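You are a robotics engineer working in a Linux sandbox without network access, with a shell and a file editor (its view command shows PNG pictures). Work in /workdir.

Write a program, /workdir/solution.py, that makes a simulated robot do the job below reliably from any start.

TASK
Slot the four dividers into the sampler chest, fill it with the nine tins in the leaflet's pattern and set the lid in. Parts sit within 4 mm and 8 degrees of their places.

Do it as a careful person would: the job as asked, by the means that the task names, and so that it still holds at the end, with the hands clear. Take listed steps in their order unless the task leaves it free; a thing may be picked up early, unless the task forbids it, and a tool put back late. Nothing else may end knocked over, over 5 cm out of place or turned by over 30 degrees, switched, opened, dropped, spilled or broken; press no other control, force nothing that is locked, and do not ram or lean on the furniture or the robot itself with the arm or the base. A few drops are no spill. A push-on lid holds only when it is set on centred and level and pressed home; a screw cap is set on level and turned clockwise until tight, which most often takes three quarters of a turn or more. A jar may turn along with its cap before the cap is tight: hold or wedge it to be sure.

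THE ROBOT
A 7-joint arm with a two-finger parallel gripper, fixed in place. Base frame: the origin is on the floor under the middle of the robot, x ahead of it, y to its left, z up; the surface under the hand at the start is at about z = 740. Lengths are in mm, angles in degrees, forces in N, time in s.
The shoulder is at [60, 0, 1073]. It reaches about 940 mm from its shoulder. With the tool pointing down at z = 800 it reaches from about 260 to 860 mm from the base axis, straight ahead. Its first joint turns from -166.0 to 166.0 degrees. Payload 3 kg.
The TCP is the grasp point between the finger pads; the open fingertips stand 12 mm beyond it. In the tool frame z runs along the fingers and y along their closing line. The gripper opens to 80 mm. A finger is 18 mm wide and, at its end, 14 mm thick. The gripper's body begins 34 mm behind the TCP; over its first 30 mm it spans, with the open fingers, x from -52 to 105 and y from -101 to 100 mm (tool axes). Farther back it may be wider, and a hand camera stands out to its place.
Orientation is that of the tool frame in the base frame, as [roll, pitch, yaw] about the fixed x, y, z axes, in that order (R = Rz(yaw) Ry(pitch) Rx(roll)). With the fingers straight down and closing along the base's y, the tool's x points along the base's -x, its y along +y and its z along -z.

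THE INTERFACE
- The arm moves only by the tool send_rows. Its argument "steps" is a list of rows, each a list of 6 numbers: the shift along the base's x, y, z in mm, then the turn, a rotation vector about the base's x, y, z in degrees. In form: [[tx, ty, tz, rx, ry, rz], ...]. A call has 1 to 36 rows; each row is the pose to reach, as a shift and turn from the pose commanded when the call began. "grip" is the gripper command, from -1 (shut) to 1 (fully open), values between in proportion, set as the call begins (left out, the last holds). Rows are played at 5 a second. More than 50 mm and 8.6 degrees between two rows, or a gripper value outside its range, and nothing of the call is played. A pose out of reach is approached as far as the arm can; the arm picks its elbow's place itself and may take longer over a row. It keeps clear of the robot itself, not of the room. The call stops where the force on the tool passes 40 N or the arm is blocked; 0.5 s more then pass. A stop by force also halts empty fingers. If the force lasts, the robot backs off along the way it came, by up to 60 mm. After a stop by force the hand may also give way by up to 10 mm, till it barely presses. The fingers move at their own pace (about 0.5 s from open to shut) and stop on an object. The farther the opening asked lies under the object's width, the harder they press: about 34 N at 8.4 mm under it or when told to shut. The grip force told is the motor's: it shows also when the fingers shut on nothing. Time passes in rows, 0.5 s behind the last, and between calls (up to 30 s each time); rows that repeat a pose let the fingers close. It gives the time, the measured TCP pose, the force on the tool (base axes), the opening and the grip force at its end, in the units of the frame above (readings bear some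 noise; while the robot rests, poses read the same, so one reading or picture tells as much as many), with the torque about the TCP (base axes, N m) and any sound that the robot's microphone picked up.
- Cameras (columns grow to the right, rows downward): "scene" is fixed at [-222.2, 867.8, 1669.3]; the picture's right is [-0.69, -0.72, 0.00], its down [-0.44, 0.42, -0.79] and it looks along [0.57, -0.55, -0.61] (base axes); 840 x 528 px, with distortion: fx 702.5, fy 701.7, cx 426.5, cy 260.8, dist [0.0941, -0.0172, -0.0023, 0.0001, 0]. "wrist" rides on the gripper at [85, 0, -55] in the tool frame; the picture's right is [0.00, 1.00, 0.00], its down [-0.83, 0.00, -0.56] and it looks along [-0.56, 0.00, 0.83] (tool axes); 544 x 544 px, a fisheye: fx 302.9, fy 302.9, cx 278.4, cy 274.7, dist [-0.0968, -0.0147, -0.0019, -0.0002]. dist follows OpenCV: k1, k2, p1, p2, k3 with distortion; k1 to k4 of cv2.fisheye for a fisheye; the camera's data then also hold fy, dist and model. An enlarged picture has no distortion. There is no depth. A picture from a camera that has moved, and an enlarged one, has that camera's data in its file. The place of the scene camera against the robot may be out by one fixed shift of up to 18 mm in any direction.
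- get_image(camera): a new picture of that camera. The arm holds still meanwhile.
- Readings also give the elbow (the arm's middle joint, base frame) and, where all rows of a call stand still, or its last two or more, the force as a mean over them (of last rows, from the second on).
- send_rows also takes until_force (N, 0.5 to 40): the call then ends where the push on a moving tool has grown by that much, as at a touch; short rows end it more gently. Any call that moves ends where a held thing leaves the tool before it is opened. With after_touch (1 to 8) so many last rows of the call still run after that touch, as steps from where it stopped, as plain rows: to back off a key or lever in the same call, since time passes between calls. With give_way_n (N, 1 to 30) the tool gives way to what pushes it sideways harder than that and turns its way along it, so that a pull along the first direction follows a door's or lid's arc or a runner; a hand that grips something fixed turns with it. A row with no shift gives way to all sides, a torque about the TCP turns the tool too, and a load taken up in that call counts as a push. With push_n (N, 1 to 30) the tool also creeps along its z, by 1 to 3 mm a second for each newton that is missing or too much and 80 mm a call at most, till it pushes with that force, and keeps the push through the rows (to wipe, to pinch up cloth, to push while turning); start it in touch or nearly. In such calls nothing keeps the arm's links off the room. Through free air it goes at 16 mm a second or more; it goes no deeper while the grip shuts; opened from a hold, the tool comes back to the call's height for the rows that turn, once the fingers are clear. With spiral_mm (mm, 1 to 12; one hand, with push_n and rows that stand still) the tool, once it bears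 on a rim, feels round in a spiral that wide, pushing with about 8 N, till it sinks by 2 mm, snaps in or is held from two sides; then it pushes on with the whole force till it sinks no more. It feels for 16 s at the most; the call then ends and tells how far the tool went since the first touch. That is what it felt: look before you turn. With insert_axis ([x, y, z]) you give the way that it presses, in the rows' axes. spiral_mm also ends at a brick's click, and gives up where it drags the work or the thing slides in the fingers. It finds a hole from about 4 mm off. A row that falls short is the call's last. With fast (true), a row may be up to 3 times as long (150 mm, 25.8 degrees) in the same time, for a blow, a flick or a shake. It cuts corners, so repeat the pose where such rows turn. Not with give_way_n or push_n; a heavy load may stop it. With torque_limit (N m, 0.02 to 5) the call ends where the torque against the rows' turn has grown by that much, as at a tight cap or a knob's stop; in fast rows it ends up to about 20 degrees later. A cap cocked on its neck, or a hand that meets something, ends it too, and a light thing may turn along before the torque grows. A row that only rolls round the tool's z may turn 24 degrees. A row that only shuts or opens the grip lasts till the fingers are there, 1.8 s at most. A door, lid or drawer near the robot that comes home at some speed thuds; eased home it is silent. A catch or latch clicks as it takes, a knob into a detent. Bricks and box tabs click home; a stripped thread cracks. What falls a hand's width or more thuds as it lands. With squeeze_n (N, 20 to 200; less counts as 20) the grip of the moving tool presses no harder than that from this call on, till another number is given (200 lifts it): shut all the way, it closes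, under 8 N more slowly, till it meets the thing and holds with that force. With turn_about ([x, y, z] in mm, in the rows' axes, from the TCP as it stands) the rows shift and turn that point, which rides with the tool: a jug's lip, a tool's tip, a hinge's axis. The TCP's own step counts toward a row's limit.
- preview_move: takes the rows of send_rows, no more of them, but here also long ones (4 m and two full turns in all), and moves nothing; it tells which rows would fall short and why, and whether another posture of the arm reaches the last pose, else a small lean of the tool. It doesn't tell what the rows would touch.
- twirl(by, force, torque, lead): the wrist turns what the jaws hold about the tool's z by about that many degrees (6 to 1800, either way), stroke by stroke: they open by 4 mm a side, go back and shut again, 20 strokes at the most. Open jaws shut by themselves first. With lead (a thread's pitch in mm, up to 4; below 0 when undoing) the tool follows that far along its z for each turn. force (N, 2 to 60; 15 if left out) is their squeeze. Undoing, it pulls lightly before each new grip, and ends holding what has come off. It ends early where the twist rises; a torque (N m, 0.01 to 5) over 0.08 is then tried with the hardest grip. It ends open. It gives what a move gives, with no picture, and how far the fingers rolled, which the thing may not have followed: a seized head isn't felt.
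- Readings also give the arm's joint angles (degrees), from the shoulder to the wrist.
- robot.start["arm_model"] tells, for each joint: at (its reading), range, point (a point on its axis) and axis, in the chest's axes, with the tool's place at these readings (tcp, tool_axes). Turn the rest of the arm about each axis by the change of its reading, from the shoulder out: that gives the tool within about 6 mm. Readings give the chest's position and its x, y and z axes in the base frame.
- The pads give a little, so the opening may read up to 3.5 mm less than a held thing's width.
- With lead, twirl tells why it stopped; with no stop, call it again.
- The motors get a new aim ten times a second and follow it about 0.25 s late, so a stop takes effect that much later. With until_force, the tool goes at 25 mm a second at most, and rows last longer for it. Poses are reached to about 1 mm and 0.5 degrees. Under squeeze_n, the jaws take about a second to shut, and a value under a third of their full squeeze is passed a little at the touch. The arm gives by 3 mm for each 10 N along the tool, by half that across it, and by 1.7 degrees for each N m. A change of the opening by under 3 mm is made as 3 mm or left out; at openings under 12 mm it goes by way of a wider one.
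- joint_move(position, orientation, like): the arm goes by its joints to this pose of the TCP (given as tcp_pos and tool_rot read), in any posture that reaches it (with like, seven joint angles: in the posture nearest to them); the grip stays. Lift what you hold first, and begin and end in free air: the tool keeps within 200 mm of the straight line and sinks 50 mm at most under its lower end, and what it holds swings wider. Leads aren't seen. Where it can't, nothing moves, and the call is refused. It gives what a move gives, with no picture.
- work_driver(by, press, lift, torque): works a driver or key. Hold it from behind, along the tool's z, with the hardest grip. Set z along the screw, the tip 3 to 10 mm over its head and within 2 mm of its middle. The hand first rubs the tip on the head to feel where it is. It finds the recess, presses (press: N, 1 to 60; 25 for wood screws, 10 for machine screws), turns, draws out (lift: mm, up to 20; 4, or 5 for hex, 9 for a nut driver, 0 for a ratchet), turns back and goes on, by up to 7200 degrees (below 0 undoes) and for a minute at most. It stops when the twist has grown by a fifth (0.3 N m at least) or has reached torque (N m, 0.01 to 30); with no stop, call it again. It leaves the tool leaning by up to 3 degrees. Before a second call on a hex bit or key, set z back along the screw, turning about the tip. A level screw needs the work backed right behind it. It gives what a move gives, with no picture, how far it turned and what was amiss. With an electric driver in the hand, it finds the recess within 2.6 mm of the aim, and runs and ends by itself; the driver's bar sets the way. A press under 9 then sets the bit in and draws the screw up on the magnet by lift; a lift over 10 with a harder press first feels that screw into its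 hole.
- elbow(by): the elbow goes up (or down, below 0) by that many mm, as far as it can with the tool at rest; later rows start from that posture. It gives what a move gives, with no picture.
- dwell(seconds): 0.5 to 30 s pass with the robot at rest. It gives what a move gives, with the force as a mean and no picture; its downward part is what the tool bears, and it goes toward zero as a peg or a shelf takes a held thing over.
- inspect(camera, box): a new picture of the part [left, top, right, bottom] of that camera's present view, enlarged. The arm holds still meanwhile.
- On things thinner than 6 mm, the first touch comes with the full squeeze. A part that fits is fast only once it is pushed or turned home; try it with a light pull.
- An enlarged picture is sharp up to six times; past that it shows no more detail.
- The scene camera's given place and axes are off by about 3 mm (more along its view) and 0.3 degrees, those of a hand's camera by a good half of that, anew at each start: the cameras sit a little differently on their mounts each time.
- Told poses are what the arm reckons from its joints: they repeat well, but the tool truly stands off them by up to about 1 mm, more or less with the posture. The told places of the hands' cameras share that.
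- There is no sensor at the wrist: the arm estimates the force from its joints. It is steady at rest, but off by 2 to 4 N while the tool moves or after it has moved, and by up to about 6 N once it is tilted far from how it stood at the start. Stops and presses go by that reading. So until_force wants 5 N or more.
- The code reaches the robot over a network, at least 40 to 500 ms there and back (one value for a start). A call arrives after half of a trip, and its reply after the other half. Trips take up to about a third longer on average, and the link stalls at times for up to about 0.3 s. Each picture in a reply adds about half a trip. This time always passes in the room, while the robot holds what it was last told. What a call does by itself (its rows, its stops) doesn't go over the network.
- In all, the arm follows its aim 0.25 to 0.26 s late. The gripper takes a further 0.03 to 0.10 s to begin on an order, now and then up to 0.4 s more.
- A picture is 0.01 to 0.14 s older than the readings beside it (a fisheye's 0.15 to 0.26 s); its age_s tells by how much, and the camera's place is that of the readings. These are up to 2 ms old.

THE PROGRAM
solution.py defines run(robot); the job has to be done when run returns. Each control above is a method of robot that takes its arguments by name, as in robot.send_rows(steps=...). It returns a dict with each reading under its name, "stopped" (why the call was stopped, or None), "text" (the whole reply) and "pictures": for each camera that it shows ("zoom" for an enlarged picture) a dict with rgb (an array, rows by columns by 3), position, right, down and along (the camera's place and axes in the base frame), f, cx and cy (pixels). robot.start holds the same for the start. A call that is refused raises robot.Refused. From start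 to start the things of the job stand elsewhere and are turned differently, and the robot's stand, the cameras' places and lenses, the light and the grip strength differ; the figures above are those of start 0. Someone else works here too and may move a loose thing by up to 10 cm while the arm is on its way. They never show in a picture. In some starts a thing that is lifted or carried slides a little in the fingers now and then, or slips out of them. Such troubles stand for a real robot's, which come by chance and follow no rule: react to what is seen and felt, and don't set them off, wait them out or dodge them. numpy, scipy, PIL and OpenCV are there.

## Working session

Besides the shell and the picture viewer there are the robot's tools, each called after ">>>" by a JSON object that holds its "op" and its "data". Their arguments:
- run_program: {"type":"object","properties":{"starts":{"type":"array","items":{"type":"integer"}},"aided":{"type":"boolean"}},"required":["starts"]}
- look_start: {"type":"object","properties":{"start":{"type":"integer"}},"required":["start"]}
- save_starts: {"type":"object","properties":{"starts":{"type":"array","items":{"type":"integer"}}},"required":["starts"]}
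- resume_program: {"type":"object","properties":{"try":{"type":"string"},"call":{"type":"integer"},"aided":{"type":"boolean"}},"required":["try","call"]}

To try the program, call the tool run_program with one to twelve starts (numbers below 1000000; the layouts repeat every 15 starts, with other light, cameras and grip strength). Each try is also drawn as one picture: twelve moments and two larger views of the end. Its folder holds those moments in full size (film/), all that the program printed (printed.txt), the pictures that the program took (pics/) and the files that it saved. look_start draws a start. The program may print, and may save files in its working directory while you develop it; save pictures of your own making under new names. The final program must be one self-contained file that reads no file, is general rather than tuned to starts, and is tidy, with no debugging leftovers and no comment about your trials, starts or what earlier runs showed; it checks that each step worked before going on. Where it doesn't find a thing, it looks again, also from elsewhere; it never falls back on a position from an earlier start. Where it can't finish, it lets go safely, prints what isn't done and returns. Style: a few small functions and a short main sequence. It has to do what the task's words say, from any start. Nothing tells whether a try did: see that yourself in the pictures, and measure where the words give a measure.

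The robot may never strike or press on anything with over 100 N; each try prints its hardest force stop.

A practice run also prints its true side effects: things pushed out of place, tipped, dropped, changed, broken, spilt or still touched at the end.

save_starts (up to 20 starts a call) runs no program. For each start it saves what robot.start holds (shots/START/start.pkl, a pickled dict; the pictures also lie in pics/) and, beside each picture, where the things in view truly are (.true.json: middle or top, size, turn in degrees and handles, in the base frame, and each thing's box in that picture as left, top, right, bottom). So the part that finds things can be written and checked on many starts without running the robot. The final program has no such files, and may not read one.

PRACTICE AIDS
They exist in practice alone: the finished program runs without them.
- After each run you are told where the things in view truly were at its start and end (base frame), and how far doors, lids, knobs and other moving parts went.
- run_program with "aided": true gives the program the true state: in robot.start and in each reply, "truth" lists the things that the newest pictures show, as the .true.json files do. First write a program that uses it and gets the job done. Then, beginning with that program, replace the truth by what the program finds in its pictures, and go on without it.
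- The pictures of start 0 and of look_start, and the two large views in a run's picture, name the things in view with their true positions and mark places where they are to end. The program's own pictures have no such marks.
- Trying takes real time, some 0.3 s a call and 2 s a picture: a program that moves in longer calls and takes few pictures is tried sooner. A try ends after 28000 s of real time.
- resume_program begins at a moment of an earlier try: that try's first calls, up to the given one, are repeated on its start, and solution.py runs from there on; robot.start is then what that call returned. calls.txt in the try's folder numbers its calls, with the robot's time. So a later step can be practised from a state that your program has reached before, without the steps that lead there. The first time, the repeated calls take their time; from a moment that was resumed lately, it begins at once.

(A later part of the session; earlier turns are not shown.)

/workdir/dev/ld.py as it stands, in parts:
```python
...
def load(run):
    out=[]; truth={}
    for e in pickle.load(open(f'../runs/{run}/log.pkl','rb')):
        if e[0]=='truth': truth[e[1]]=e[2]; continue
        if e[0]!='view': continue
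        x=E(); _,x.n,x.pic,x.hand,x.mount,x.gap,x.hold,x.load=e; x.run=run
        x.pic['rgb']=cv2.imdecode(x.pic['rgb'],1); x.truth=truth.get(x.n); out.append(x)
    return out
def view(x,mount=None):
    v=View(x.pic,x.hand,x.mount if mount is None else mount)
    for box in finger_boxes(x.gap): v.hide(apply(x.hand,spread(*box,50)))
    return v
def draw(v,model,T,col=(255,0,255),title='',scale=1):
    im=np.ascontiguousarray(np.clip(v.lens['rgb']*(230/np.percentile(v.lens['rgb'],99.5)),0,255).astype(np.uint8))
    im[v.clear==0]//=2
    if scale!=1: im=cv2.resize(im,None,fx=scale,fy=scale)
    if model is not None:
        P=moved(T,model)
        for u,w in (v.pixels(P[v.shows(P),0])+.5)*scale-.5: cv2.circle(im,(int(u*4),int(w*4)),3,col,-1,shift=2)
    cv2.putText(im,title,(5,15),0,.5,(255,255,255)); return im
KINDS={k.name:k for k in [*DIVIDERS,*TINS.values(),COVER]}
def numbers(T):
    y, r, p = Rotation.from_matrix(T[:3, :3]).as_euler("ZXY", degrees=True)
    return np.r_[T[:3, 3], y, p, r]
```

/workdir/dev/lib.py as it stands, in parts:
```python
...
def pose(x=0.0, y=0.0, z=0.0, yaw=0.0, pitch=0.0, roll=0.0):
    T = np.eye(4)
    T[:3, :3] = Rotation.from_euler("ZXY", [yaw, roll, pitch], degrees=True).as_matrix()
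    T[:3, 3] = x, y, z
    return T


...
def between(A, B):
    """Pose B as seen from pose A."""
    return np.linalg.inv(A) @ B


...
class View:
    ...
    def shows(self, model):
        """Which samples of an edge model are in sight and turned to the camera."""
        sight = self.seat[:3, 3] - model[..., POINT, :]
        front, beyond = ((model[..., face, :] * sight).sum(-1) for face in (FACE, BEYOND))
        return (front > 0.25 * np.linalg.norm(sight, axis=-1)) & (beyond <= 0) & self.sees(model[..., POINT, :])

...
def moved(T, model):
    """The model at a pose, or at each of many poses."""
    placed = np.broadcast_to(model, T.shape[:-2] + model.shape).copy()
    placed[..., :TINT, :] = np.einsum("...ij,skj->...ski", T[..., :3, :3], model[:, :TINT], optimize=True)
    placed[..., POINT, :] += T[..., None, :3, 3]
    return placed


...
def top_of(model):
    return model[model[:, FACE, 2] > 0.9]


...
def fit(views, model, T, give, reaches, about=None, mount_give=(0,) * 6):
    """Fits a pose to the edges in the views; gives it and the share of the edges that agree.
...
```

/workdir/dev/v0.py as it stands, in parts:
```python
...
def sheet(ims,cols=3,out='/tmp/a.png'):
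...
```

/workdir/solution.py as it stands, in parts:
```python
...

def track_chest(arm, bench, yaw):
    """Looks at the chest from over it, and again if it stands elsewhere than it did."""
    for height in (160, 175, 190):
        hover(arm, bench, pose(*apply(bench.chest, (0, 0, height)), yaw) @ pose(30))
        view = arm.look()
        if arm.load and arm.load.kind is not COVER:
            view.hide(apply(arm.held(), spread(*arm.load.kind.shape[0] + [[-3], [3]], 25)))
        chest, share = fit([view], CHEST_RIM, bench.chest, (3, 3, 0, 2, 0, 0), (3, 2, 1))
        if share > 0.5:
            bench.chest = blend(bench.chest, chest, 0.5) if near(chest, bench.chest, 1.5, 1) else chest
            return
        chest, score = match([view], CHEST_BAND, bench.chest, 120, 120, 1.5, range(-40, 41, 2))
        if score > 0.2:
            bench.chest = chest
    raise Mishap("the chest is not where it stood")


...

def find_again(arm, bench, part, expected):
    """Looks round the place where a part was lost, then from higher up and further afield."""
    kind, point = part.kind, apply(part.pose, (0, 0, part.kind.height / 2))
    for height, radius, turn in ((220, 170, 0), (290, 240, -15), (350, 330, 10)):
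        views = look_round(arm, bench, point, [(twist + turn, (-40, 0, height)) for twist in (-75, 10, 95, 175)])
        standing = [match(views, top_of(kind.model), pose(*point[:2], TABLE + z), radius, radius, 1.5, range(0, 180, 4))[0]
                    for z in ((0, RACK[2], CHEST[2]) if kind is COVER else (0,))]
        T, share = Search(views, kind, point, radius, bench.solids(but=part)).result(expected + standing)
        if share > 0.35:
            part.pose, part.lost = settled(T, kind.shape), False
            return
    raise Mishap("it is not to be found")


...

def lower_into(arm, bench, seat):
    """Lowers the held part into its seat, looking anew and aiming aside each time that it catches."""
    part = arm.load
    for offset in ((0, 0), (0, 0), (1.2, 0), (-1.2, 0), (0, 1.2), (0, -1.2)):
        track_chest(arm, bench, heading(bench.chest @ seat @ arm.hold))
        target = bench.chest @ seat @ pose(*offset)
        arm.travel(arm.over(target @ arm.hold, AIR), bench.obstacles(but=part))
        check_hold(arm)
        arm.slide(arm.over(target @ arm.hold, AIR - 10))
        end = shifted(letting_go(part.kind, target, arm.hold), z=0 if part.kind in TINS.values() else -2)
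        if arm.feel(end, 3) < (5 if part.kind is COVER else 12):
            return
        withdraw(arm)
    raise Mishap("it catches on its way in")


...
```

>>> {"op": "run_program", "data": {"starts": [31,36,40,33], "aided": true}}

```text
start 31: the program ran to its end; ended at 638 s after 280 calls; force stops 0; side effects: none; picture: runs/010_start31/film.png
truly, at the start (base frame, mm): sampler chest middle [535.0, 615.0, 776.0], turned -149.0 degrees; long divider middle [204.0, 700.0, 774.0], turned -35.0 degrees; short divider middle [158.0, 634.0, 774.0], turned -35.0 degrees; long divider middle [227.0, 733.0, 774.0], turned -35.0 degrees; short divider middle [181.0, 667.0, 774.0], turned -35.0 degrees; sampler tin middle [708.0, 370.0, 769.0], turned -23.0 degrees; sampler tin middle [628.0, 315.0, 769.0], turned -134.0 degrees; sampler tin middle [605.0, 435.0, 769.0], turned 95.0 degrees; sampler tin middle [661.0, 479.0, 769.0], turned 131.0 degrees; sampler tin middle [484.0, 299.0, 769.0], turned 20.0 degrees; sampler tin middle [757.0, 497.0, 769.0], turned -52.0 degrees; sampler tin middle [411.0, 403.0, 769.0], turned -139.0 degrees; sampler tin middle [566.0, 230.0, 769.0], turned 174.0 degrees; sampler tin middle [363.0, 530.0, 769.0], turned 20.0 degrees; chest lid middle [380.0, 803.0, 755.0], turned 179.0 degrees; divider stand middle [193.0, 683.0, 751.0], turned -35.0 degrees
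truly, at the end (base frame, mm): sampler chest middle [534.0, 616.0, 776.0], turned -149.0 degrees; long divider middle [546.0, 596.0, 771.0], turned -149.0 degrees; short divider middle [558.0, 630.0, 771.0], turned -59.0 degrees; long divider middle [522.0, 636.0, 771.0], turned -149.0 degrees; short divider middle [510.0, 601.0, 771.0], turned -59.0 degrees; sampler tin middle [608.0, 606.0, 774.0], turned 30.0 degrees; sampler tin middle [508.0, 657.0, 774.0], turned 31.0 degrees; sampler tin middle [511.0, 548.0, 774.0], turned 31.0 degrees; sampler tin middle [583.0, 644.0, 774.0], turned 31.0 degrees; sampler tin middle [535.0, 617.0, 774.0], turned 31.0 degrees; sampler tin middle [559.0, 578.0, 774.0], turned 31.0 degrees; sampler tin middle [557.0, 684.0, 774.0], turned 31.0 degrees; sampler tin middle [486.0, 588.0, 774.0], turned -148.0 degrees; sampler tin middle [461.0, 625.0, 774.0], turned 30.0 degrees; chest lid middle [535.0, 616.0, 820.0], turned -149.0 degrees; leaflet middle [702.0, 816.0, 873.0], turned -45.0 degrees
green tin: it does not sit at its height
The chest is assembled.

start 36: the program ran to its end; ended at 602 s after 298 calls; force stops 0; side effects: none; picture: runs/010_start36/film.png
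truly, at the start (base frame, mm): sampler chest middle [601.0, -383.0, 776.0], turned 123.0 degrees; long divider middle [737.0, -133.0, 774.0], turned -106.0 degrees; short divider middle [661.0, -110.0, 774.0], turned -106.0 degrees; long divider middle [776.0, -144.0, 774.0], turned -106.0 degrees; short divider middle [699.0, -122.0, 774.0], turned -106.0 degrees; sampler tin middle [474.0, -243.0, 769.0], turned -163.0 degrees; sampler tin middle [577.0, -181.0, 769.0], turned -117.0 degrees; sampler tin middle [402.0, -318.0, 769.0], turned -36.0 degrees; sampler tin middle [218.0, -546.0, 769.0], turned 96.0 degrees; sampler tin middle [605.0, -680.0, 769.0], turned 156.0 degrees; sampler tin middle [321.0, -470.0, 769.0], turned 16.0 degrees; sampler tin middle [410.0, -426.0, 769.0], turned -135.0 degrees; sampler tin middle [299.0, -582.0, 769.0], turned -165.0 degrees; sampler tin middle [448.0, -643.0, 769.0], turned -42.0 degrees; chest lid middle [856.0, -280.0, 755.0], turned -44.0 degrees; divider stand middle [718.0, -127.0, 751.0], turned -106.0 degrees
truly, at the end (base frame, mm): sampler chest middle [602.0, -384.0, 776.0], turned 122.0 degrees; long divider middle [582.0, -396.0, 771.0], turned 123.0 degrees; short divider middle [617.0, -408.0, 771.0], turned -148.0 degrees; long divider middle [621.0, -371.0, 771.0], turned 122.0 degrees; short divider middle [587.0, -360.0, 771.0], turned -148.0 degrees; sampler tin middle [602.0, -385.0, 774.0], turned -58.0 degrees; sampler tin middle [563.0, -410.0, 774.0], turned 122.0 degrees; sampler tin middle [672.0, -407.0, 774.0], turned -58.0 degrees; sampler tin middle [573.0, -338.0, 774.0], turned 122.0 degrees; sampler tin middle [595.0, -456.0, 774.0], turned 121.0 degrees; sampler tin middle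 [632.0, -431.0, 774.0], turned -58.0 degrees; sampler tin middle [533.0, -362.0, 774.0], turned 122.0 degrees; sampler tin middle [641.0, -359.0, 774.0], turned -57.0 degrees; sampler tin middle [611.0, -312.0, 774.0], turned -57.0 degrees; chest lid middle [602.0, -384.0, 820.0], turned 122.0 degrees; divider stand middle [718.0, -127.0, 751.0], turned -106.0 degrees
green tin: it left the fingers
red tin: it left the fingers
The chest is assembled.

start 40: the program ran to its end; ended at 495 s after 282 calls; force stops 0; side effects: none; picture: runs/010_start40/film.png
truly, at the start (base frame, mm): sampler chest middle [459.0, 534.0, 776.0], turned -132.0 degrees; long divider middle [168.0, 657.0, 774.0], turned -14.0 degrees; short divider middle [148.0, 580.0, 774.0], turned -14.0 degrees; long divider middle [178.0, 696.0, 774.0], turned -14.0 degrees; short divider middle [158.0, 618.0, 774.0], turned -14.0 degrees; sampler tin middle [599.0, 620.0, 769.0], turned -154.0 degrees; sampler tin middle [716.0, 368.0, 769.0], turned -87.0 degrees; sampler tin middle [781.0, 264.0, 769.0], turned 2.0 degrees; sampler tin middle [498.0, 277.0, 769.0], turned 87.0 degrees; sampler tin middle [357.0, 374.0, 769.0], turned 117.0 degrees; sampler tin middle [577.0, 214.0, 769.0], turned 134.0 degrees; sampler tin middle [611.0, 486.0, 769.0], turned 113.0 degrees; sampler tin middle [676.0, 138.0, 769.0], turned 152.0 degrees; sampler tin middle [428.0, 343.0, 769.0], turned -136.0 degrees; chest lid middle [360.0, 759.0, 755.0], turned -165.0 degrees
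truly, at the end (base frame, mm): sampler chest middle [458.0, 540.0, 776.0], turned -131.0 degrees; long divider middle [441.0, 555.0, 771.0], turned -131.0 degrees; short divider middle [440.0, 519.0, 771.0], turned -41.0 degrees; long divider middle [476.0, 525.0, 771.0], turned -131.0 degrees; short divider middle [477.0, 562.0, 771.0], turned -41.0 degrees; sampler tin middle [387.0, 529.0, 774.0], turned 51.0 degrees; sampler tin middle [495.0, 509.0, 774.0], turned -131.0 degrees; sampler tin middle [456.0, 466.0, 774.0], turned 49.0 degrees; sampler tin middle [422.0, 498.0, 774.0], turned 49.0 degrees; sampler tin middle [529.0, 552.0, 774.0], turned -131.0 degrees; sampler tin middle [424.0, 571.0, 774.0], turned -127.0 degrees; sampler tin middle [462.0, 613.0, 774.0], turned 49.0 degrees; sampler tin middle [496.0, 582.0, 774.0], turned -132.0 degrees; sampler tin middle [459.0, 540.0, 774.0], turned -131.0 degrees; chest lid middle [459.0, 540.0, 820.0], turned 49.0 degrees; leaflet middle [692.0, 763.0, 873.0], turned -45.0 degrees
yellow tin: it left the fingers
The chest is assembled.

start 33: the program ran to its end; ended at 503 s after 269 calls; force stops 0; side effects: none; picture: runs/010_start33/film.png
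truly, at the start (base frame, mm): sampler chest middle [417.0, 472.0, 776.0], turned -45.0 degrees; long divider middle [146.0, 612.0, 774.0], turned -16.0 degrees; short divider middle [124.0, 535.0, 774.0], turned -16.0 degrees; long divider middle [157.0, 651.0, 774.0], turned -16.0 degrees; short divider middle [135.0, 573.0, 774.0], turned -16.0 degrees; sampler tin middle [792.0, 351.0, 769.0], turned 69.0 degrees; sampler tin middle [644.0, 466.0, 769.0], turned 137.0 degrees; sampler tin middle [536.0, 281.0, 769.0], turned -41.0 degrees; sampler tin middle [687.0, 275.0, 769.0], turned 81.0 degrees; sampler tin middle [485.0, 330.0, 769.0], turned 34.0 degrees; sampler tin middle [488.0, 144.0, 769.0], turned 95.0 degrees; sampler tin middle [550.0, 385.0, 769.0], turned -94.0 degrees; sampler tin middle [267.0, 454.0, 769.0], turned 130.0 degrees; sampler tin middle [523.0, 563.0, 769.0], turned -107.0 degrees; chest lid middle [293.0, 742.0, 755.0], turned 141.0 degrees; divider stand middle [140.0, 593.0, 751.0], turned -16.0 degrees
truly, at the end (base frame, mm): sampler chest middle [417.0, 472.0, 776.0], turned -45.0 degrees; long divider middle [401.0, 455.0, 771.0], turned -45.0 degrees; short divider middle [438.0, 452.0, 771.0], turned -135.0 degrees; long divider middle [434.0, 488.0, 771.0], turned -45.0 degrees; short divider middle [398.0, 491.0, 771.0], turned -135.0 degrees; sampler tin middle [425.0, 397.0, 774.0], turned -45.0 degrees; sampler tin middle [457.0, 432.0, 774.0], turned 135.0 degrees; sampler tin middle [492.0, 464.0, 774.0], turned 135.0 degrees; sampler tin middle [451.0, 504.0, 774.0], turned 135.0 degrees; sampler tin middle [418.0, 471.0, 774.0], turned -44.0 degrees; sampler tin middle [378.0, 511.0, 774.0], turned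 135.0 degrees; sampler tin middle [345.0, 478.0, 774.0], turned -42.0 degrees; sampler tin middle [385.0, 439.0, 774.0], turned 135.0 degrees; sampler tin middle [410.0, 544.0, 774.0], turned -46.0 degrees; chest lid middle [418.0, 472.0, 820.0], turned 135.0 degrees; divider stand middle [141.0, 593.0, 751.0], turned -16.0 degrees
The chest is assembled.
```

```bash
cd /workdir; cp solution.py dev/keep_010.py; cat > dev/tr.sh <<'EOF'
#!/bin/sh
# compact trace: tr.sh run pattern before after
grep -v "^  #.*\(get_image\|inspect\)" /workdir/runs/$1/trace.txt | grep -n -B${3:-10} -A${4:-30} "$2" | cut -c1-200 | sed 's/^[0-9]*[-:]//; s/{.until_force.: 10}/feel/; s/, / /g; s/  */ /g'
EOF
chmod +x dev/tr.sh; for r in 31 36 40 33; do echo $r; grep -c TOUCH runs/010_start$r/trace.txt;  grep "^track_chest\|^lower_into\|^find_again\|MISHAP\|^move_aside" runs/010_start$r/trace.txt | cut -c1-9 | tr -d '\n' | sed 's/track_che/t/g; s/lower_int/ L/g; s/find_agai/F/g'; echo; done; dev/tr.sh 010_start31 "press_home MISHAP" 24 6
```

```text
31
16
 Lt Lt Lt Lt Lt Lt Lt  press_hF Lt Lt Lt Lt Lt Lt Lt
36
14
 Lt Lt Lt Lt Lt Lt  pick_upF Lt Lt Lt Lt Lt  pick_upF Lt Lt Lt
40
15
 Lt Lt Lt Lt  pick_upF Lt Lt Lt Lt Lt Lt Lt Lt Lt Lt
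33
14
 Lt Lt Lt Lt Lt Lt Lt Lt Lt Lt Lt Lt Lt Lt
track_chest -149.34
 #131 t295.9 25rows {} -> [508.7 600.8 899.7] [-179.8 0.0 30.5] F [0.4 -1.3 -1.3] gap 40.0 
 fit = [534.36 615.55 740. 30.8 0. 0. ] 0.95
 #133 t298.7 5rows {} -> [559.2 685.2 884.9] [-179.8 -30.1 30.3] F [-0.5 -2.5 -2.4] gap 40.0 
check_hold
 fit = [ 559.23 685.21 832.1 -149.44 0.76 -0.17] 0.92
 fit = [ 561.18 686.32 829.96 -149.44 0.58 -0.17] 0.30
 fit = [ 561.4 686.41 827.9 -149.44 -0.76 -0.18] 0.19
 fit = [ 560.26 685.78 832.89 -149.44 1.5 -0.17] 0.93
 fit = [ 561.83 686.64 831.42 -149.44 -0.98 -0.18] 0.22
 fit = [ 564.44 688.21 829.05 -149.44 0.02 -0.17] 0.19
 fit = [ 558.44 684.75 831.53 -149.44 0.14 -0.17] 0.92
 fit = [ 557.93 684.42 830.46 -149.44 -0.1 -0.17] 0.71
 fit = [ 559.36 685.23 826.29 -149.44 -0.08 -0.17] 0.24
 hold [-0.16 -0.2 52.02 -0.16 28.6 0. ]
 #135 t300.8 1rows {} -> [559.8 684.2 874.7] [-179.8 -28.7 30.7] F [-0.2 -1.8 -2.4] gap 40.0 
 #136 t304.8 15rows feel -> [559.4 684.8 829.5] [-179.8 -28.7 30.7] F [1.2 -1.2 -2.4] gap 40.0 
 #137 t306.2 1rows {'grip': 0.2749999999999999} -> [559.5 684.6 829.4] [-179.8 -28.7 30.7] F [1.3 -1.2 -1.7] gap 51.0 
 #138 t307.6 2rows {} -> [559.8 684.5 854.3] [-179.8 -28.7 30.7] F [0.5 -2.3 -3.0] gap 51.0 
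 #139 t308.8 1rows {} -> [559.7 684.6 860.1] [-179.8 -28.6 30.7] F [-0.1 -1.1 -1.9] gap 51.0 
press_home green tin [56.5 46.5 5. -0. 0. 0. ]
 #140 t310.4 3rows {'grip': -1} -> [557.2 697.2 851.1] [-172.1 -18.2 29.6] F [-0.1 -1.6 -0.3] gap 0.0 
 #141 t314.1 14rows feel -> [557.4 697.2 823.6] [-172.1 -18.2 29.7] F [-0.7 -2.3 0.3] gap 0.0 stopped in row 14: TOUCH 
 #142 t315.8 3rows {} -> [557.0 696.9 862.6] [-172.1 -18.2 29.6] F [-0.2 -2.1 -2.1] gap 0.0 
 press_home MISHAP it does not sit at its height
find_again green tin[559.46 684.47 745. 30.81 0. 0. ] [559.46 684.47 745. 30.81 0. 0. ] [412.1 403.65 740. 30. 0. 0. ]
 #143 t323.4 33rows {'grip': 1} -> [488.6 649.0 983.6] [-179.9 0.1 158.8] F [-0.5 -1.8 0.0] gap 80.0 
 #145 t327.8 13rows {'grip': 1} -> [523.1 624.5 971.8] [-179.8 0.0 -116.1] F [0.1 0.4 -0.9] gap 80.0 
 #147 t332.0 13rows {'grip': 1} -> [543.8 601.5 992.4] [-179.9 0.0 -31.3] F [-1.4 -2.8 -1.7] gap 80.0 
 #149 t336.1 12rows {'grip': 1} -> [514.5 618.1 1008.1] [180.0 -0.1 49.0] F [0.2 -1.7 -0.1] gap 80.0 
 match = [557.9 684.41 740. 28. 0. 0. ] 0.41
```

```bash
cd /workdir; cat > dev/chest.py <<'EOF'
from ld import *
for run in sys.argv[1:]:
    last=None
    for x in load(run):
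        for t in x.truth or []:
            if t['name']=='sampler chest':
                c=(*t['centre'][:2],t['yaw'])
                if c!=last: print(run,x.n,c,x.load); last=c
EOF
cd dev; python3 chest.py 010_start40 010_start36; grep -h -A14 "^check_hold" ../runs/010_start{31,33}/trace.txt | grep "fit =\|hold \[" | awk '/fit/{if($NF>m)m=$NF} /hold/{print m, $0; m=0}' | cut -c1-90
```

```text
010_start40 2 (459.0, 534.0, -132.0) None
010_start40 36 (460.0, 536.0, -131.0) None
010_start40 54 (461.0, 537.0, -132.0) None
010_start40 72 (460.0, 538.0, -131.0) None
010_start40 90 (458.0, 540.0, -131.0) None
010_start36 2 (601.0, -383.0, 123.0) None
010_start36 36 (601.0, -384.0, 122.0) None
010_start36 54 (601.0, -384.0, 123.0) None
010_start36 72 (602.0, -384.0, 122.0) None
0.49     hold [   0.08    0.38   44.2  -179.69   -0.2     0.1 ]
0.39     hold [  0.34  -0.65  44.1  180.     0.3    0.2 ]
1.00     hold [  -0.56    0.47   44.6  -179.92    0.1    -0.3 ]
0.42     hold [ 47.18   0.07  44.3  179.93  -0.1   -0.1 ]
0.59     hold [-0.09 -0.05 49.79  0.24 -0.47  0.2 ]
0.60     hold [ 0.37 -0.01 51.26  0.21 11.88 -0.  ]
0.93     hold [-0.16 -0.2  52.02 -0.16 28.6   0.  ]
0.43     hold [ 0.46  0.55 50.7  -0.04 -0.    0.1 ]
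0.76     hold [ 0.66  0.12 50.28  0.1   0.46  0.1 ]
0.55     hold [ -16.24   -0.19   51.9  -179.67   11.9    -0.1 ]
0.52     hold [ 0.04 -0.27 49.9   0.03 -0.    0.1 ]
0.78     hold [ -0.22   2.43  53.35 -90.06 -31.31  -0.26]
0.61     hold [   2.57    0.27   51.69 -179.84  -11.47    0.1 ]
0.36     hold [ -0.19   0.21  32.7  -90.05 -30.     0.26]
0.91     hold [  -0.06    0.54   44.1  -179.88   -0.      0.  ]
0.28     hold [  0.39  -0.04  44.4  179.98  -0.2    0.1 ]
0.96     hold [  0.22   0.51  44.2  179.97  -0.     0.  ]
0.97     hold [  -0.26    0.43   43.7  -179.99   -0.      0.1 ]
0.65     hold [ 0.38 -0.25 49.46 -0.12 -0.3   0.  ]
0.56     hold [ -0.46   1.92  53.02 -89.81  -0.65  -0.1 ]
0.59     hold [   2.53    0.4    50.21 -179.63    0.32    0.1 ]
0.54     hold [ -0.31   0.19  50.1  -89.91  -0.1   -0.2 ]
0.46     hold [ 0.11  0.13 50.2  90.26 -0.    0.1 ]
0.52     hold [  0.43  -0.44  50.1  -89.98  -0.2    0.1 ]
0.57     hold [ -0.48   2.55  52.88 -89.95  -1.35   0.4 ]
0.49     hold [  0.35  -0.3   49.8  -90.21  -0.1    0.2 ]
0.64     hold [ 0.29 -0.88 54.78 90.18 30.79  0.  ]
0.66     hold [  0.11   0.12  21.45 -60.36   0.19  -0.39]
```

```bash
cd /workdir; dev/tr.sh 010_start40 "^install long" 0 34 | grep -v "grip\b.*xx" | head -72
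```

```text
install long divider [ 0. 23.25 5. -0. 0. 0. ]
locate long divider[180.23 696.39 748. -14.23 0. 0. ] 165.77
 #17 t31.3 12rows {'grip': 1} -> [180.2 696.6 851.9] [-179.9 -0.1 -14.1] F [0.4 1.1 -0.8] gap 80.0 
 match = [178.65 696.27 748. -14.23 0. 0. ] 0.76
 fit = [178.77 696.35 748. -14.31 0. 0. ] 0.76
 -> long divider[178.77 696.35 748. -14.31 0. 0. ]
pick_up long divider[178.77 696.35 748. -14.31 0. 0. ] MOVE cost 2.2 w3 open 21 hold [ 0. 0. 44. 180. 0. 0.] entry [178.77 696.35 792. 165.69 0. 0. ] to [ 477.24 518.8 
 #19 t32.6 2rows {'grip': np.float64(-0.475)} -> [178.2 696.0 844.3] [-179.9 -0.1 -14.3] F [2.3 -0.8 1.6] gap 21.3 
 #20 t35.5 11rows feel -> [179.4 696.0 792.1] [-179.9 -0.1 -14.3] F [1.1 -1.2 1.1] gap 21.3 
 #21 t36.5 1rows {'grip': -1.0} -> [179.4 695.9 791.8] [-179.9 -0.1 -14.3] F [0.1 -1.7 1.4] gap 3.0 
 #22 t38.3 6rows {} -> [179.2 696.0 875.9] [-179.9 -0.1 -14.4] F [2.0 0.5 -0.7] gap 3.0 
lower_into [ 0. 23.25 5. 0. 0. 0. ]
track_chest 48.28
 #23 t42.3 17rows {} -> [479.8 556.6 899.5] [179.9 0.2 -131.7] F [2.0 -0.1 1.1] gap 3.0 
 fit = [ 459.99 534.59 740. -131.62 0. 0. ] 0.91
 #25 t43.7 3rows {} -> [476.5 518.6 875.5] [180.0 -0.2 -131.7] F [2.4 -0.2 0.5] gap 3.0 
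check_hold
 fit = [ 476.04 517.9 831.7 -131.78 -0.1 -0.1 ] 0.69
 hold [ -0.75 -0.21 43.8 -179.92 0.1 -0.1 ]
 #27 t44.7 1rows {} -> [477.4 520.2 866.7] [180.0 -0.2 -131.7] F [1.2 -0.6 1.7] gap 3.0 
 #28 t50.7 27rows feel -> [478.0 520.2 788.7] [180.0 -0.4 -131.7] F [0.3 -2.0 6.3] gap 3.0 
 #29 t52.2 1rows {'grip': -0.65} -> [477.9 520.1 788.8] [180.0 -0.3 -131.7] F [0.5 -1.5 1.2] gap 13.9 
 #30 t53.2 2rows {} -> [477.6 520.2 811.7] [180.0 -0.3 -131.7] F [0.5 0.2 1.8] gap 13.9 
 #31 t54.4 3rows {} -> [477.9 519.8 843.7] [180.0 -0.3 -131.7] F [0.3 -0.5 -0.1] gap 13.9 
press_home long divider [ 0. 23.25 5. -0. 0. 0. ]
 #32 t55.4 2rows {'grip': -1} -> [477.3 519.0 843.9] [179.8 0.2 -131.7] F [0.6 -1.4 -0.7] gap 0.0 
 #33 t58.9 14rows feel -> [477.8 519.4 810.2] [-179.7 0.3 -131.7] F [2.1 -1.1 2.4] gap 0.0 stopped in row 14: TOUCH 
 #34 t60.5 4rows {} -> [477.2 518.9 858.8] [-179.7 0.4 -131.7] F [0.2 0.2 0.2] gap 0.0 
install long divider [ 0. -23.25 5. -0. 0. 0. ]
locate long divider[170.39 657.61 748. -14.23 0. 0. ] 165.77
 #35 t64.6 17rows {'grip': 1} -> [170.2 656.9 851.7] [179.9 0.0 -14.0] F [0.9 0.4 -0.6] gap 79.6 
 match = [168.81 657.5 748. -14.23 0. 0. ] 0.73
 fit = [168.79 657.63 748. -14.63 0. 0. ] 0.87
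 -> long divider[168.79 657.63 748. -14.63 0. 0. ]
pick_up long divider[168.79 657.63 748. -14.63 0. 0. ] MOVE cost 2.2 w3 open 21 hold [ 0. 0. 44. 180. 0. 0.] entry [168.79 657.63 792. 165.37 0. 0. ] to [ 442.57 549.9 
 #37 t65.9 2rows {'grip': np.float64(-0.475)} -> [168.3 657.8 844.2] [-180.0 0.0 -14.6] F [2.8 -1.4 1.9] gap 20.8 
 #38 t68.7 11rows feel -> [169.0 657.7 792.0] [-180.0 0.0 -14.6] F [-0.2 -0.5 0.0] gap 20.8 
 #39 t69.7 1rows {'grip': -1.0} -> [168.9 657.7 792.0] [-180.0 0.0 -14.6] F [-0.2 -0.5 -0.1] gap 3.0 
 #40 t71.6 6rows {} -> [168.3 657.1 876.3] [179.9 0.0 -14.6] F [0.4 -1.0 -0.8] gap 3.0 
lower_into [ 0. -23.25 5. -0. 0. 0. ]
track_chest 48.36
 #41 t75.6 17rows {} -> [479.6 556.9 900.2] [-179.8 -0.2 -131.5] F [1.4 -0.3 1.2] gap 3.0 
 fit = [ 461.33 535.96 740. -131.56 0. 0. ] 0.92
 #43 t77.0 3rows {} -> [443.4 551.0 876.3] [179.9 0.2 -131.4] F [2.5 -0.5 2.8] gap 3.0 
check_hold
 fit = [ 442.74 550.2 832.3 -131.45 0.2 -0.1 ] 0.75
 hold [ -1.19 -0.11 44. -179.95 -0. 0. ]
 #45 t78.0 1rows {} -> [443.8 552.0 865.7] [179.9 0.2 -131.4] F [0.6 -1.3 -1.2] gap 3.0 
 #46 t84.4 27rows feel -> [444.6 552.6 789.2] [179.9 -0.3 -131.5] F [1.1 -1.3 1.9] gap 3.0 stopped in row 27: TOUCH 
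 #47 t85.2 1rows {'grip': -0.65} -> [444.6 552.6 789.1] [179.9 -0.3 -131.5] F [1.3 -1.2 1.8] gap 13.9 
 #48 t86.2 2rows {} -> [444.2 552.1 813.9] [179.9 -0.2 -131.5] F [-1.3 1.0 -0.3] gap 13.9 
 #49 t87.2 2rows {} -> [444.6 551.9 843.8] [179.9 -0.2 -131.5] F [1.7 -0.4 0.0] gap 13.9 
press_home long divider [ 0. -23.25 5. -0. 0. 0. ]
 #50 t88.3 2rows {'grip': -1} -> [444.3 551.3 844.1] [179.9 -0.2 -131.5] F [1.5 -1.1 2.0] gap 0.0 
 #51 t91.9 15rows feel -> [444.0 552.2 810.2] [179.9 0.1 -131.5] F [1.2 -0.4 1.2] gap 0.0 stopped in row 15: TOUCH 
 #52 t93.3 4rows {} -> [444.1 550.7 858.6] [179.9 0.1 -131.5] F [0.5 -1.8 0.1] gap 0.0 
install short divider [-28.25 0. 5. 90. 0. 0. ]
locate short divider[160.56 618.84 748. -14.23 0. 0. ] 165.77
 #53 t97.4 17rows {'grip': 1} -> [160.6 619.0 852.1] [-179.8 0.1 -14.0] F [1.8 0.4 0.2] gap 80.0 
 match = [158.49 618.85 748. -14.23 0. 0. ] 0.83
 fit = [158.46 618.85 748. -14.54 0. 0. ] 0.98
 -> short divider[158.46 618.85 748. -14.54 0. 0. ]
pick_up short divider[158.46 618.85 748. -14.54 0. 0. ] MOVE cost 2.4 w3 open 21 hold [ 0. 0. 44. 180. 0. 0.] entry [158.46 618.85 792. 165.46 0. 0. ] to [480.07 557.1 7
```

```bash
cd /workdir/dev; cat > u2.py <<'EOF'
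from ld import *
ims=[]
for run in sorted(glob.glob('../runs/010_*')):
    for x in load(run.split('/')[-1]):
        if not x.load or 'tin' not in x.load or x.pic.get('model')=='fisheye': continue
        k=KINDS[x.load]; v=view(x); held=x.hand@np.linalg.inv(x.hold); out=[]
        for model in (k.model,k.marks):
            T,s=fit([v],model,held,(2,0.3,2,0,3,0),(2,1),about=x.hand)
            d=numbers(between(x.hand,T@x.hold)); out.append(f'{d[0]:5.1f}{d[2]:5.1f}{d[4]:5.1f} s{s:.2f} n{v.shows(moved(T,model)).sum():3d} |')
            T2,s2=fit([v],model,x.hand@pose(4)@np.linalg.inv(x.hold),(2,0.3,2,0,3,0),(2,1),about=x.hand); out.append(f'off {s2:.2f} |')
        h=numbers(x.hold); print(run[-2:],x.n,x.load[:3],f'{h[3]:5.0f}{h[4]:4.0f}',*out)
        ims.append(draw(v,k.model,held,title=f'{run[-2:]} {x.n} {h[4]:.0f}',scale=0.55))
sheet(ims[:18],6)
EOF
python3 u2.py
```

```text
31 98 yel     0  -0  -0.4  0.6  0.4 s0.59 n273 | off 0.21 |  -0.3  0.6  0.2 s0.76 n152 | off 0.35 |
31 116 red     0  12   0.3 -0.4  0.4 s0.60 n274 | off 0.26 |   0.1 -0.2 -0.1 s0.79 n152 | off 0.18 |
31 134 gre    -0  30   0.7 -0.1  0.7 s0.92 n133 | off 0.95 |   0.8 -0.0  0.1 s1.00 n 96 | off 1.00 |
31 163 red    -0  -0  -0.7  0.0 -0.9 s0.42 n275 | off 0.18 |  -2.2  1.0  0.8 s0.78 n152 | off 0.11 |
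31 181 yel     0   0  -0.3  0.1 -0.2 s0.76 n274 | off 0.23 |  -0.5  0.2  0.0 s0.83 n152 | off 0.06 |
31 199 red  -180  12  -0.4  1.1  1.4 s0.55 n270 | off 0.46 |  -0.7  1.4  1.7 s0.82 n147 | off 0.29 |
31 217 gre     0  -0  -0.8  0.6  0.5 s0.50 n271 | off 0.25 |  -1.7  1.0  0.3 s0.74 n152 | off 0.29 |
31 235 red   -90 -30   1.3 -1.0  0.2 s0.75 n228 | off 0.31 |   0.7 -0.3 -0.4 s0.77 n152 | off 0.28 |
31 253 yel  -180 -12   0.8  0.4 -0.4 s0.52 n251 | off 0.35 |   0.2  0.7  0.1 s0.59 n152 | off 0.62 |
33 98 yel    -0   0  -0.6  0.7  0.5 s0.65 n272 | off 0.31 |  -0.7  0.9  0.2 s0.76 n152 | off 0.34 |
33 116 red   -90  -0  -0.8  0.4 -1.0 s0.51 n368 | off 0.16 |  -0.9  0.5 -0.8 s0.63 n248 | off 0.13 |
33 134 gre  -180  -0  -0.3  0.6 -0.3 s0.50 n272 | off 0.22 |  -1.4  1.3  0.8 s0.78 n152 | off 0.38 |
33 152 red   -90  -0  -0.7  0.5 -1.1 s0.54 n370 | off 0.23 |  -0.8  0.6 -0.8 s0.65 n248 | off 0.19 |
33 170 yel    90  -0  -0.6  0.2 -0.3 s0.46 n369 | off 0.15 |  -0.9  0.4  0.1 s0.56 n248 | off 0.12 |
33 188 red   -90  -0  -1.6  0.8 -1.0 s0.51 n370 | off 0.24 |  -1.7  0.9 -0.8 s0.65 n248 | off 0.15 |
33 206 gre   -90  -0  -0.9  0.8 -0.7 s0.50 n369 | off 0.21 |  -1.0  0.9 -0.8 s0.63 n248 | off 0.19 |
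33 224 red   -90  -0  -1.3  0.4 -0.9 s0.49 n369 | off 0.20 |  -1.4  0.5 -0.7 s0.57 n248 | off 0.21 |
33 242 yel    90  30   0.3 -0.2  0.3 s0.59 n206 | off 0.32 |   0.1  0.0  0.1 s0.59 n152 | off 0.19 |
36 98 yel   180  -0  -0.4  0.6  0.5 s0.42 n273 | off 0.19 |  -0.4  0.7  0.5 s0.38 n152 | off 0.18 |
36 116 red   -90   0  -0.7  0.2 -0.7 s0.44 n370 | off 0.28 |  -1.1  0.4 -0.6 s0.56 n248 | off 0.29 |
36 148 gre   180   0  -0.5  0.4 -0.3 s0.41 n271 | off 0.32 |  -1.4  0.9  0.5 s0.70 n152 | off 0.23 |
36 166 red  -180   0   0.0  0.5 -0.0 s0.46 n273 | off 0.22 |  -0.9  1.1  0.9 s0.82 n152 | off 0.25 |
36 184 yel   -90  -0   0.0 -0.4  0.4 s0.54 n370 | off 0.19 |  -0.2 -0.2  0.3 s0.68 n248 | off 0.19 |
36 202 red     0  -0  -0.3 -0.1 -0.6 s0.49 n274 | off 0.27 |  -1.7  0.8  0.8 s0.74 n152 | off 0.22 |
36 220 gre     0  -0  -0.9  0.3 -0.1 s0.49 n273 | off 0.32 |  -1.6  0.8  0.7 s0.75 n152 | off 0.22 |
36 253 red  -180  -0  -0.2 -0.3 -0.8 s0.49 n274 | off 0.27 |  -1.6  0.6  0.9 s0.78 n152 | off 0.24 |
36 271 yel  -180 -22   1.1 -0.8 -0.0 s0.55 n129 | off 0.62 |  -0.0  0.2  0.2 s0.50 n 56 | off 0.50 |
40 112 yel    90  -0  -0.3  0.3  0.2 s0.48 n369 | off 0.16 |  -0.5  0.5 -0.2 s0.57 n248 | off 0.14 |
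40 130 red     0  -0  -1.3  0.9 -0.6 s0.52 n272 | off 0.23 |  -2.1  1.4 -0.1 s0.74 n152 | off 0.39 |
40 148 gre     0   0  -0.9 -0.0 -0.2 s0.54 n272 | off 0.24 |  -2.0  0.5  0.3 s0.62 n152 | off 0.18 |
40 166 red   180   0  -1.1  0.9 -0.3 s0.47 n272 | off 0.22 |  -2.5  1.5  0.1 s0.66 n152 | off 0.42 |
40 184 yel     0  -0  -0.4  0.4 -0.3 s0.66 n272 | off 0.25 |  -0.7  0.6 -0.0 s0.79 n152 | off 0.18 |
40 202 red     0  -0  -0.5 -0.0 -0.8 s0.49 n274 | off 0.21 |  -1.9  0.8  0.7 s0.71 n152 | off 0.17 |
40 220 gre    -0  -0  -1.2  0.8  0.2 s0.43 n272 | off 0.28 |  -2.3  1.4  0.4 s0.66 n152 | off 0.22 |
40 238 red   -90   0  -0.2  0.0 -0.8 s0.50 n370 | off 0.27 |  -0.9  0.8 -1.0 s0.66 n248 | off 0.29 |
40 256 yel     0  12  -0.3  0.5  0.2 s0.47 n279 | off 0.40 |  -0.9  1.1  1.0 s0.66 n152 | off 0.54 |
```

View /tmp/a.png

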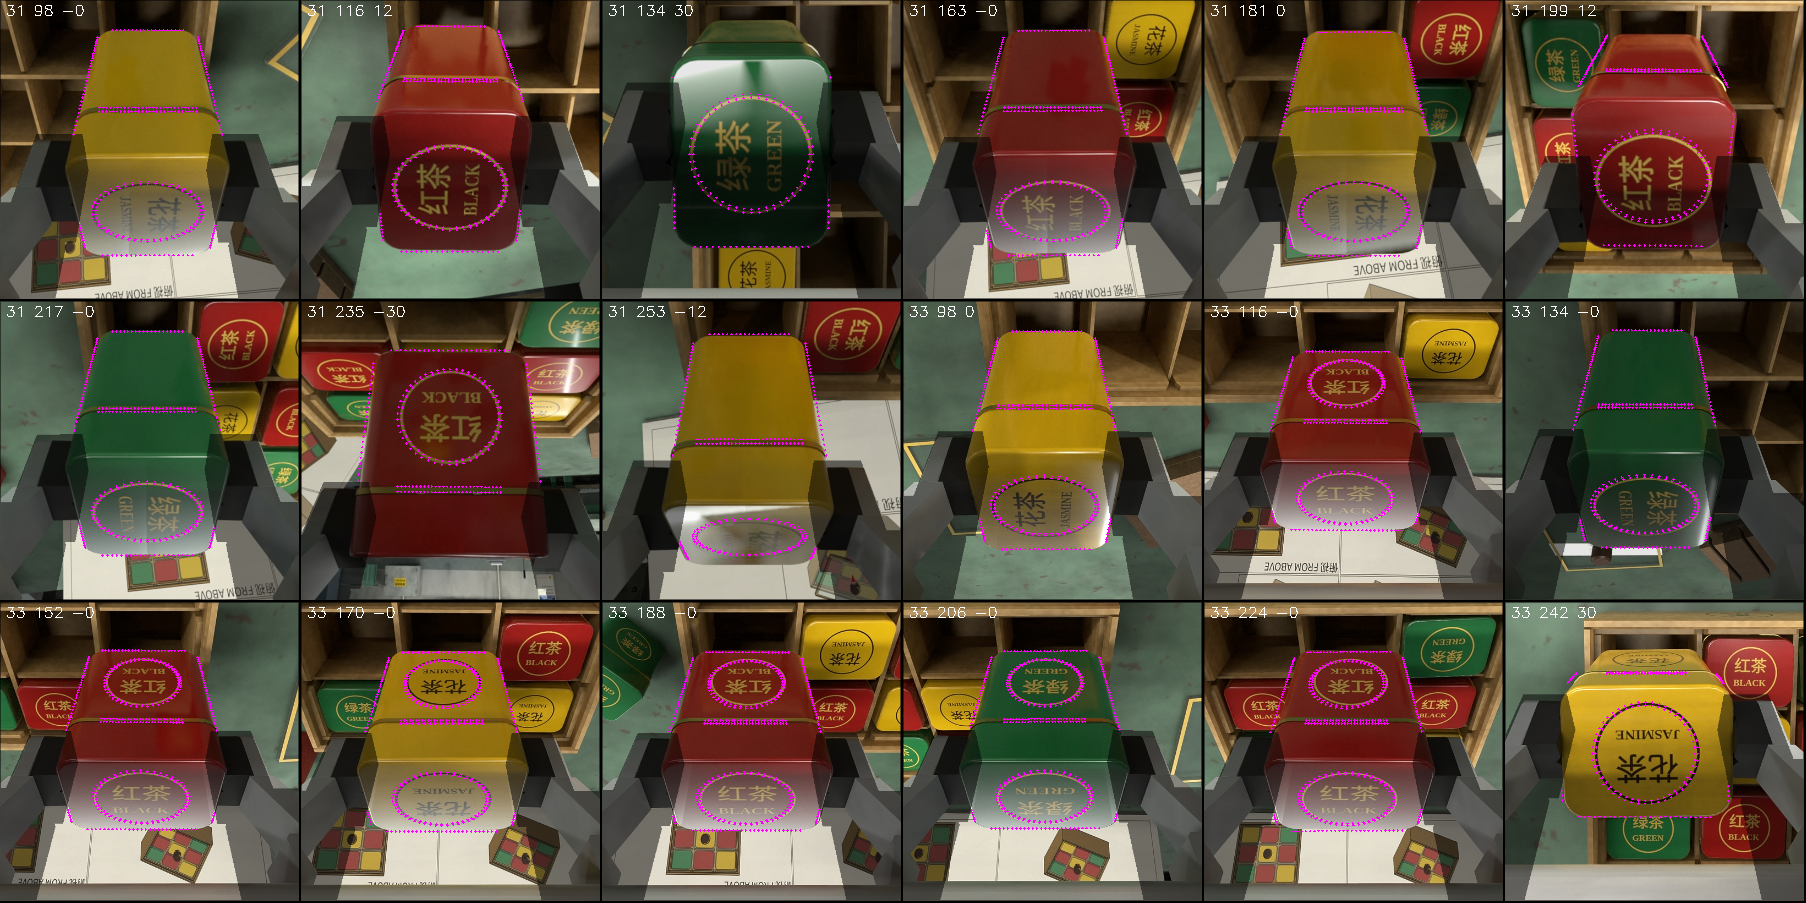

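```bash
cd /workdir; for r in 36 40; do dev/tr.sh 010_start$r "pick_up MISHAP" 4 40 | grep -v "^ #.*grip': 1" | awk '/^ fit/{printf "%s ", $NF; next} {print}' | cut -c1-260 | grep -v "^pick_up\|^lower\|^track\|^check" | head -34; done; grep -h "left the\|leaves\|slid" runs/*/trace.txt | grep "#" | cut -c1-330 | head -12
```

```text
 #127 t246.1 2rows {'grip': np.float64(0.44999999999999996)} -> [402.1 -317.5 843.8] [-179.8 0.0 144.3] F [-1.2 1.4 -0.3] gap 57.7 
 #128 t249.0 11rows feel -> [401.9 -318.0 789.4] [-179.8 0.0 144.3] F [-0.1 -0.1 0.7] gap 57.7 
 #129 t250.7 1rows {'grip': -1.0} -> [401.9 -317.3 789.6] [179.9 0.2 144.4] F [-0.6 0.2 0.4] gap 40.0 
 #130 t252.9 7rows {} -> [401.8 -317.7 881.4] [179.7 -0.2 144.4] F [-0.2 1.4 -1.1] gap 0.0 stopped in row 7: the held thing left the tool; the commanded pose is now the measured one 
 pick_up MISHAP it left the fingers
find_again green tin[ 402.03 -317.71 831.8 144.52 -0.4 -0.2 ] [ 671.27 -406.58 745. -57.6 0. 0. ] [ 400.73 -317.83 740. 150. 0. 0. ]
 match = [ 409.58 -425.97 740. 48. 0. 0. ] 0.53
0.10 0.45 0.41 0.44 0.34 0.24 0.21 0.26 0.37 0.24 0.22 0.42 0.42 0.45 0.45 0.25 0.19 0.20 0.25 0.21 0.25 0.25 0.21 0.18 0.22 0.24 0.24 0.22 0.19 0.19 0.18 0.22 0.22 0.18 -
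 #231 t454.4 2rows {'grip': np.float64(0.44999999999999996)} -> [576.5 -181.4 843.7] [179.9 0.1 -117.4] F [-0.9 1.9 -0.4] gap 58.0 
 #232 t457.4 11rows feel -> [576.6 -182.0 789.8] [179.9 0.1 -117.4] F [-0.1 1.4 0.1] gap 58.0 
 #233 t459.1 1rows {'grip': -1.0} -> [576.6 -181.9 789.9] [179.9 0.1 -117.4] F [-0.2 1.4 0.0] gap 40.0 
 #234 t460.6 7rows {} -> [576.4 -181.2 837.2] [-180.0 0.1 -117.4] F [-1.1 1.2 -1.2] gap 0.0 stopped in row 4: the held thing left the tool; the commanded pose is now the measured one 
 pick_up MISHAP it left the fingers
 #235 t461.6 1rows {} -> [576.2 -181.4 844.3] [179.9 0.1 -117.4] F [-0.9 1.4 -0.7] gap 0.0 
find_again red tin[ 577.03 -180.55 787.3 62.73 0. -0.1 ] [ 562.62 -408.98 745. -57.63 0. 0. ] [ 576.16 -181.83 740. 60. 0. 0. ]
 match = [ 576.92 -180.59 740. 64. 0. 0. ] 0.65
0.17 0.44 0.45 0.46 0.34 0.34 0.36 0.29 0.28 0.28 0.41 0.41 0.45 0.45 0.30 0.19 0.19 0.31 0.19 0.30 0.30 0.19 0.24 0.21 0.26 0.26 0.20 0.18 0.18 0.24 0.21 0.20 0.13 
 #91 t162.7 2rows {'grip': np.float64(0.7000000000000004)} -> [356.4 372.8 843.8] [-179.9 -0.3 -153.5] F [3.2 0.2 0.3] gap 68.0 
 #92 t165.6 11rows feel -> [356.9 373.7 789.4] [-179.8 -0.3 -153.4] F [1.6 -1.2 2.2] gap 68.0 
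 #93 t167.2 1rows {'grip': -1.0} -> [356.5 372.9 789.5] [179.8 0.0 -153.4] F [1.2 -1.4 0.5] gap 50.1 
 #94 t169.2 7rows {} -> [356.6 372.8 882.0] [-179.9 -0.3 -153.5] F [1.0 0.1 -0.5] gap 4.6 stopped in row 7: the held thing left the tool; the commanded pose is now the measured one 
 pick_up MISHAP it left the fingers
find_again yellow tin[356.74 372.82 832.5 116.25 0.3 0.3 ] [ 532.82 550.27 745. -131.3 0. 0. ] [358.71 373.76 740. 30. 0. 0. ]
 match = [428.75 342.97 740. 48. 0. 0. ] 0.52
0.23 0.15 0.57 0.41 0.27 0.25 0.41 0.25 0.22 0.25 0.21 0.53 0.53 0.41 0.41 0.27 0.23 0.23 0.27 0.23 0.26 0.27 0.23 0.16 0.23 0.17 0.17 0.22 0.17 0.17 0.16 0.23 0.22 0.29 
  #141 t269.8 7rows {} -> [487.5, 144.9, 881.4] [179.9, 0.1, -84.6] F [-0.8, -0.4, 0.3] gap 0.0 stopped in row 7: the held thing left the tool; the commanded pose is now the measured one [('stopped in row 7', 'the held thing left the tool; the commanded pose is now the measured one')]
  #23 t45.2 19rows {} -> [713.0, -201.6, 885.4] [179.9, 0.2, -139.9] F [-0.3, 1.4, 1.8] gap 0.0 stopped in row 5: the held thing left the tool; the commanded pose is now the measured one [('stopped in row 5', 'the held thing left the tool; the commanded pose is now the measured one')]
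  #56 t110.3 6rows {} -> [122.7, 534.3, 848.0] [179.8, 0.1, -15.6] F [0.2, -0.6, -0.4] gap 0.0 stopped in row 5: the held thing left the tool; the commanded pose is now the measured one 
  #289 t557.5 7rows {} -> [291.3, 740.4, 822.4] [179.9, 0.0, -98.8] F [-0.5, -1.0, 1.1] gap 0.0 stopped in row 5: the held thing left the tool; the commanded pose is now the measured one 
  #159 t329.0 18rows {} -> [677.7, 229.9, 886.3] [-179.8, 0.0, -134.5] F [-0.2, 3.1, 1.3] gap 0.0 stopped in row 5: the held thing left the tool; the commanded pose is now the measured one 
  #238 t401.7 20rows {} -> [495.3, 413.5, 892.1] [-180.0, -0.4, -106.7] F [1.1, -2.0, 0.3] gap 0.0 stopped in row 11: the held thing left the tool; the commanded pose is now the measured one [('heard', 'thud')]
  #39 t71.7 6rows {} -> [157.2, 651.0, 875.8] [180.0, -0.2, -15.7] F [-0.8, 1.7, 0.2] gap 0.0 stopped in row 6: the held thing left the tool; the commanded pose is now the measured one 
  #56 t109.0 6rows {} -> [659.2, -109.0, 875.8] [-179.9, -0.2, -105.9] F [0.0, 0.3, 0.0] gap 0.0 stopped in row 6: the held thing left the tool; the commanded pose is now the measured one 
  #130 t252.9 7rows {} -> [401.8, -317.7, 881.4] [179.7, -0.2, 144.4] F [-0.2, 1.4, -1.1] gap 0.0 stopped in row 7: the held thing left the tool; the commanded pose is now the measured one 
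  #234 t460.6 7rows {} -> [576.4, -181.2, 837.2] [-180.0, 0.1, -117.4] F [-1.1, 1.2, -1.2] gap 0.0 stopped in row 4: the held thing left the tool; the commanded pose is now the measured one 
  #94 t169.2 7rows {} -> [356.6, 372.8, 882.0] [-179.9, -0.3, -153.5] F [1.0, 0.1, -0.5] gap 4.6 stopped in row 7: the held thing left the tool; the commanded pose is now the measured one 
```

```bash
cd /workdir/dev; cat > u3.py <<'EOF'
from ld import *
ims=[]
for run in sorted(glob.glob('../runs/010_*')):
    for x in load(run.split('/')[-1]):
        if not x.load or 'div' not in x.load or x.pic.get('model')=='fisheye': continue
        k=KINDS[x.load]; v=view(x); held=x.hand@np.linalg.inv(x.hold); out=[]
        top = top_of(k.marks) * np.array([1, 1, 1, 1, 0])[:, None]
        T,s=fit([v],top,held,(3,0.3,0,0.3,0,0),(4,2,1),about=x.hand)
        h=numbers(x.hold); print(run[-2:],x.n,x.load[:3],h,numbers(between(x.hand,T@x.hold)),round(s,2),v.shows(moved(T,top)).sum(),v.lens['rgb'].shape)
        ims.append(draw(v,top,held,title=f'{run[-2:]} {x.n}',scale=0.8))
sheet(ims[:16],8)
EOF
python3 u3.py
```

```text
31 62 sho [ -0.09   0.38  44.6  179.97   0.1   -0.3 ] [-0.47  0.09 -0.   -0.11 -0.    0.  ] 1.0 49 (544, 544, 3)
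31 80 sho [ 47.18   0.07  44.3  179.93  -0.1   -0.1 ] [0.17 0.04 0.   0.01 0.   0.  ] 0.42 18 (544, 544, 3)
33 26 lon [  -0.09    0.4    44.1  -179.89   -0.      0.  ] [ 0.03  0.14  0.   -0.01 -0.    0.  ] 0.91 59 (544, 544, 3)
33 44 lon [  0.39  -0.04  44.4  179.98  -0.2    0.1 ] [-0.22  0.15 -0.   -0.08 -0.    0.  ] 0.28 51 (544, 544, 3)
40 62 sho [  -0.02    0.25   43.8  -179.86   -0.1    -0.2 ] [-1.51 -0.06 -0.    0.09 -0.    0.  ] 0.9 42 (544, 544, 3)
40 80 sho [  0.05  -0.58  44.1  179.65   0.2    0.1 ] [-1.25  0.33  0.   -0.18  0.    0.  ] 0.96 55 (544, 544, 3)
```

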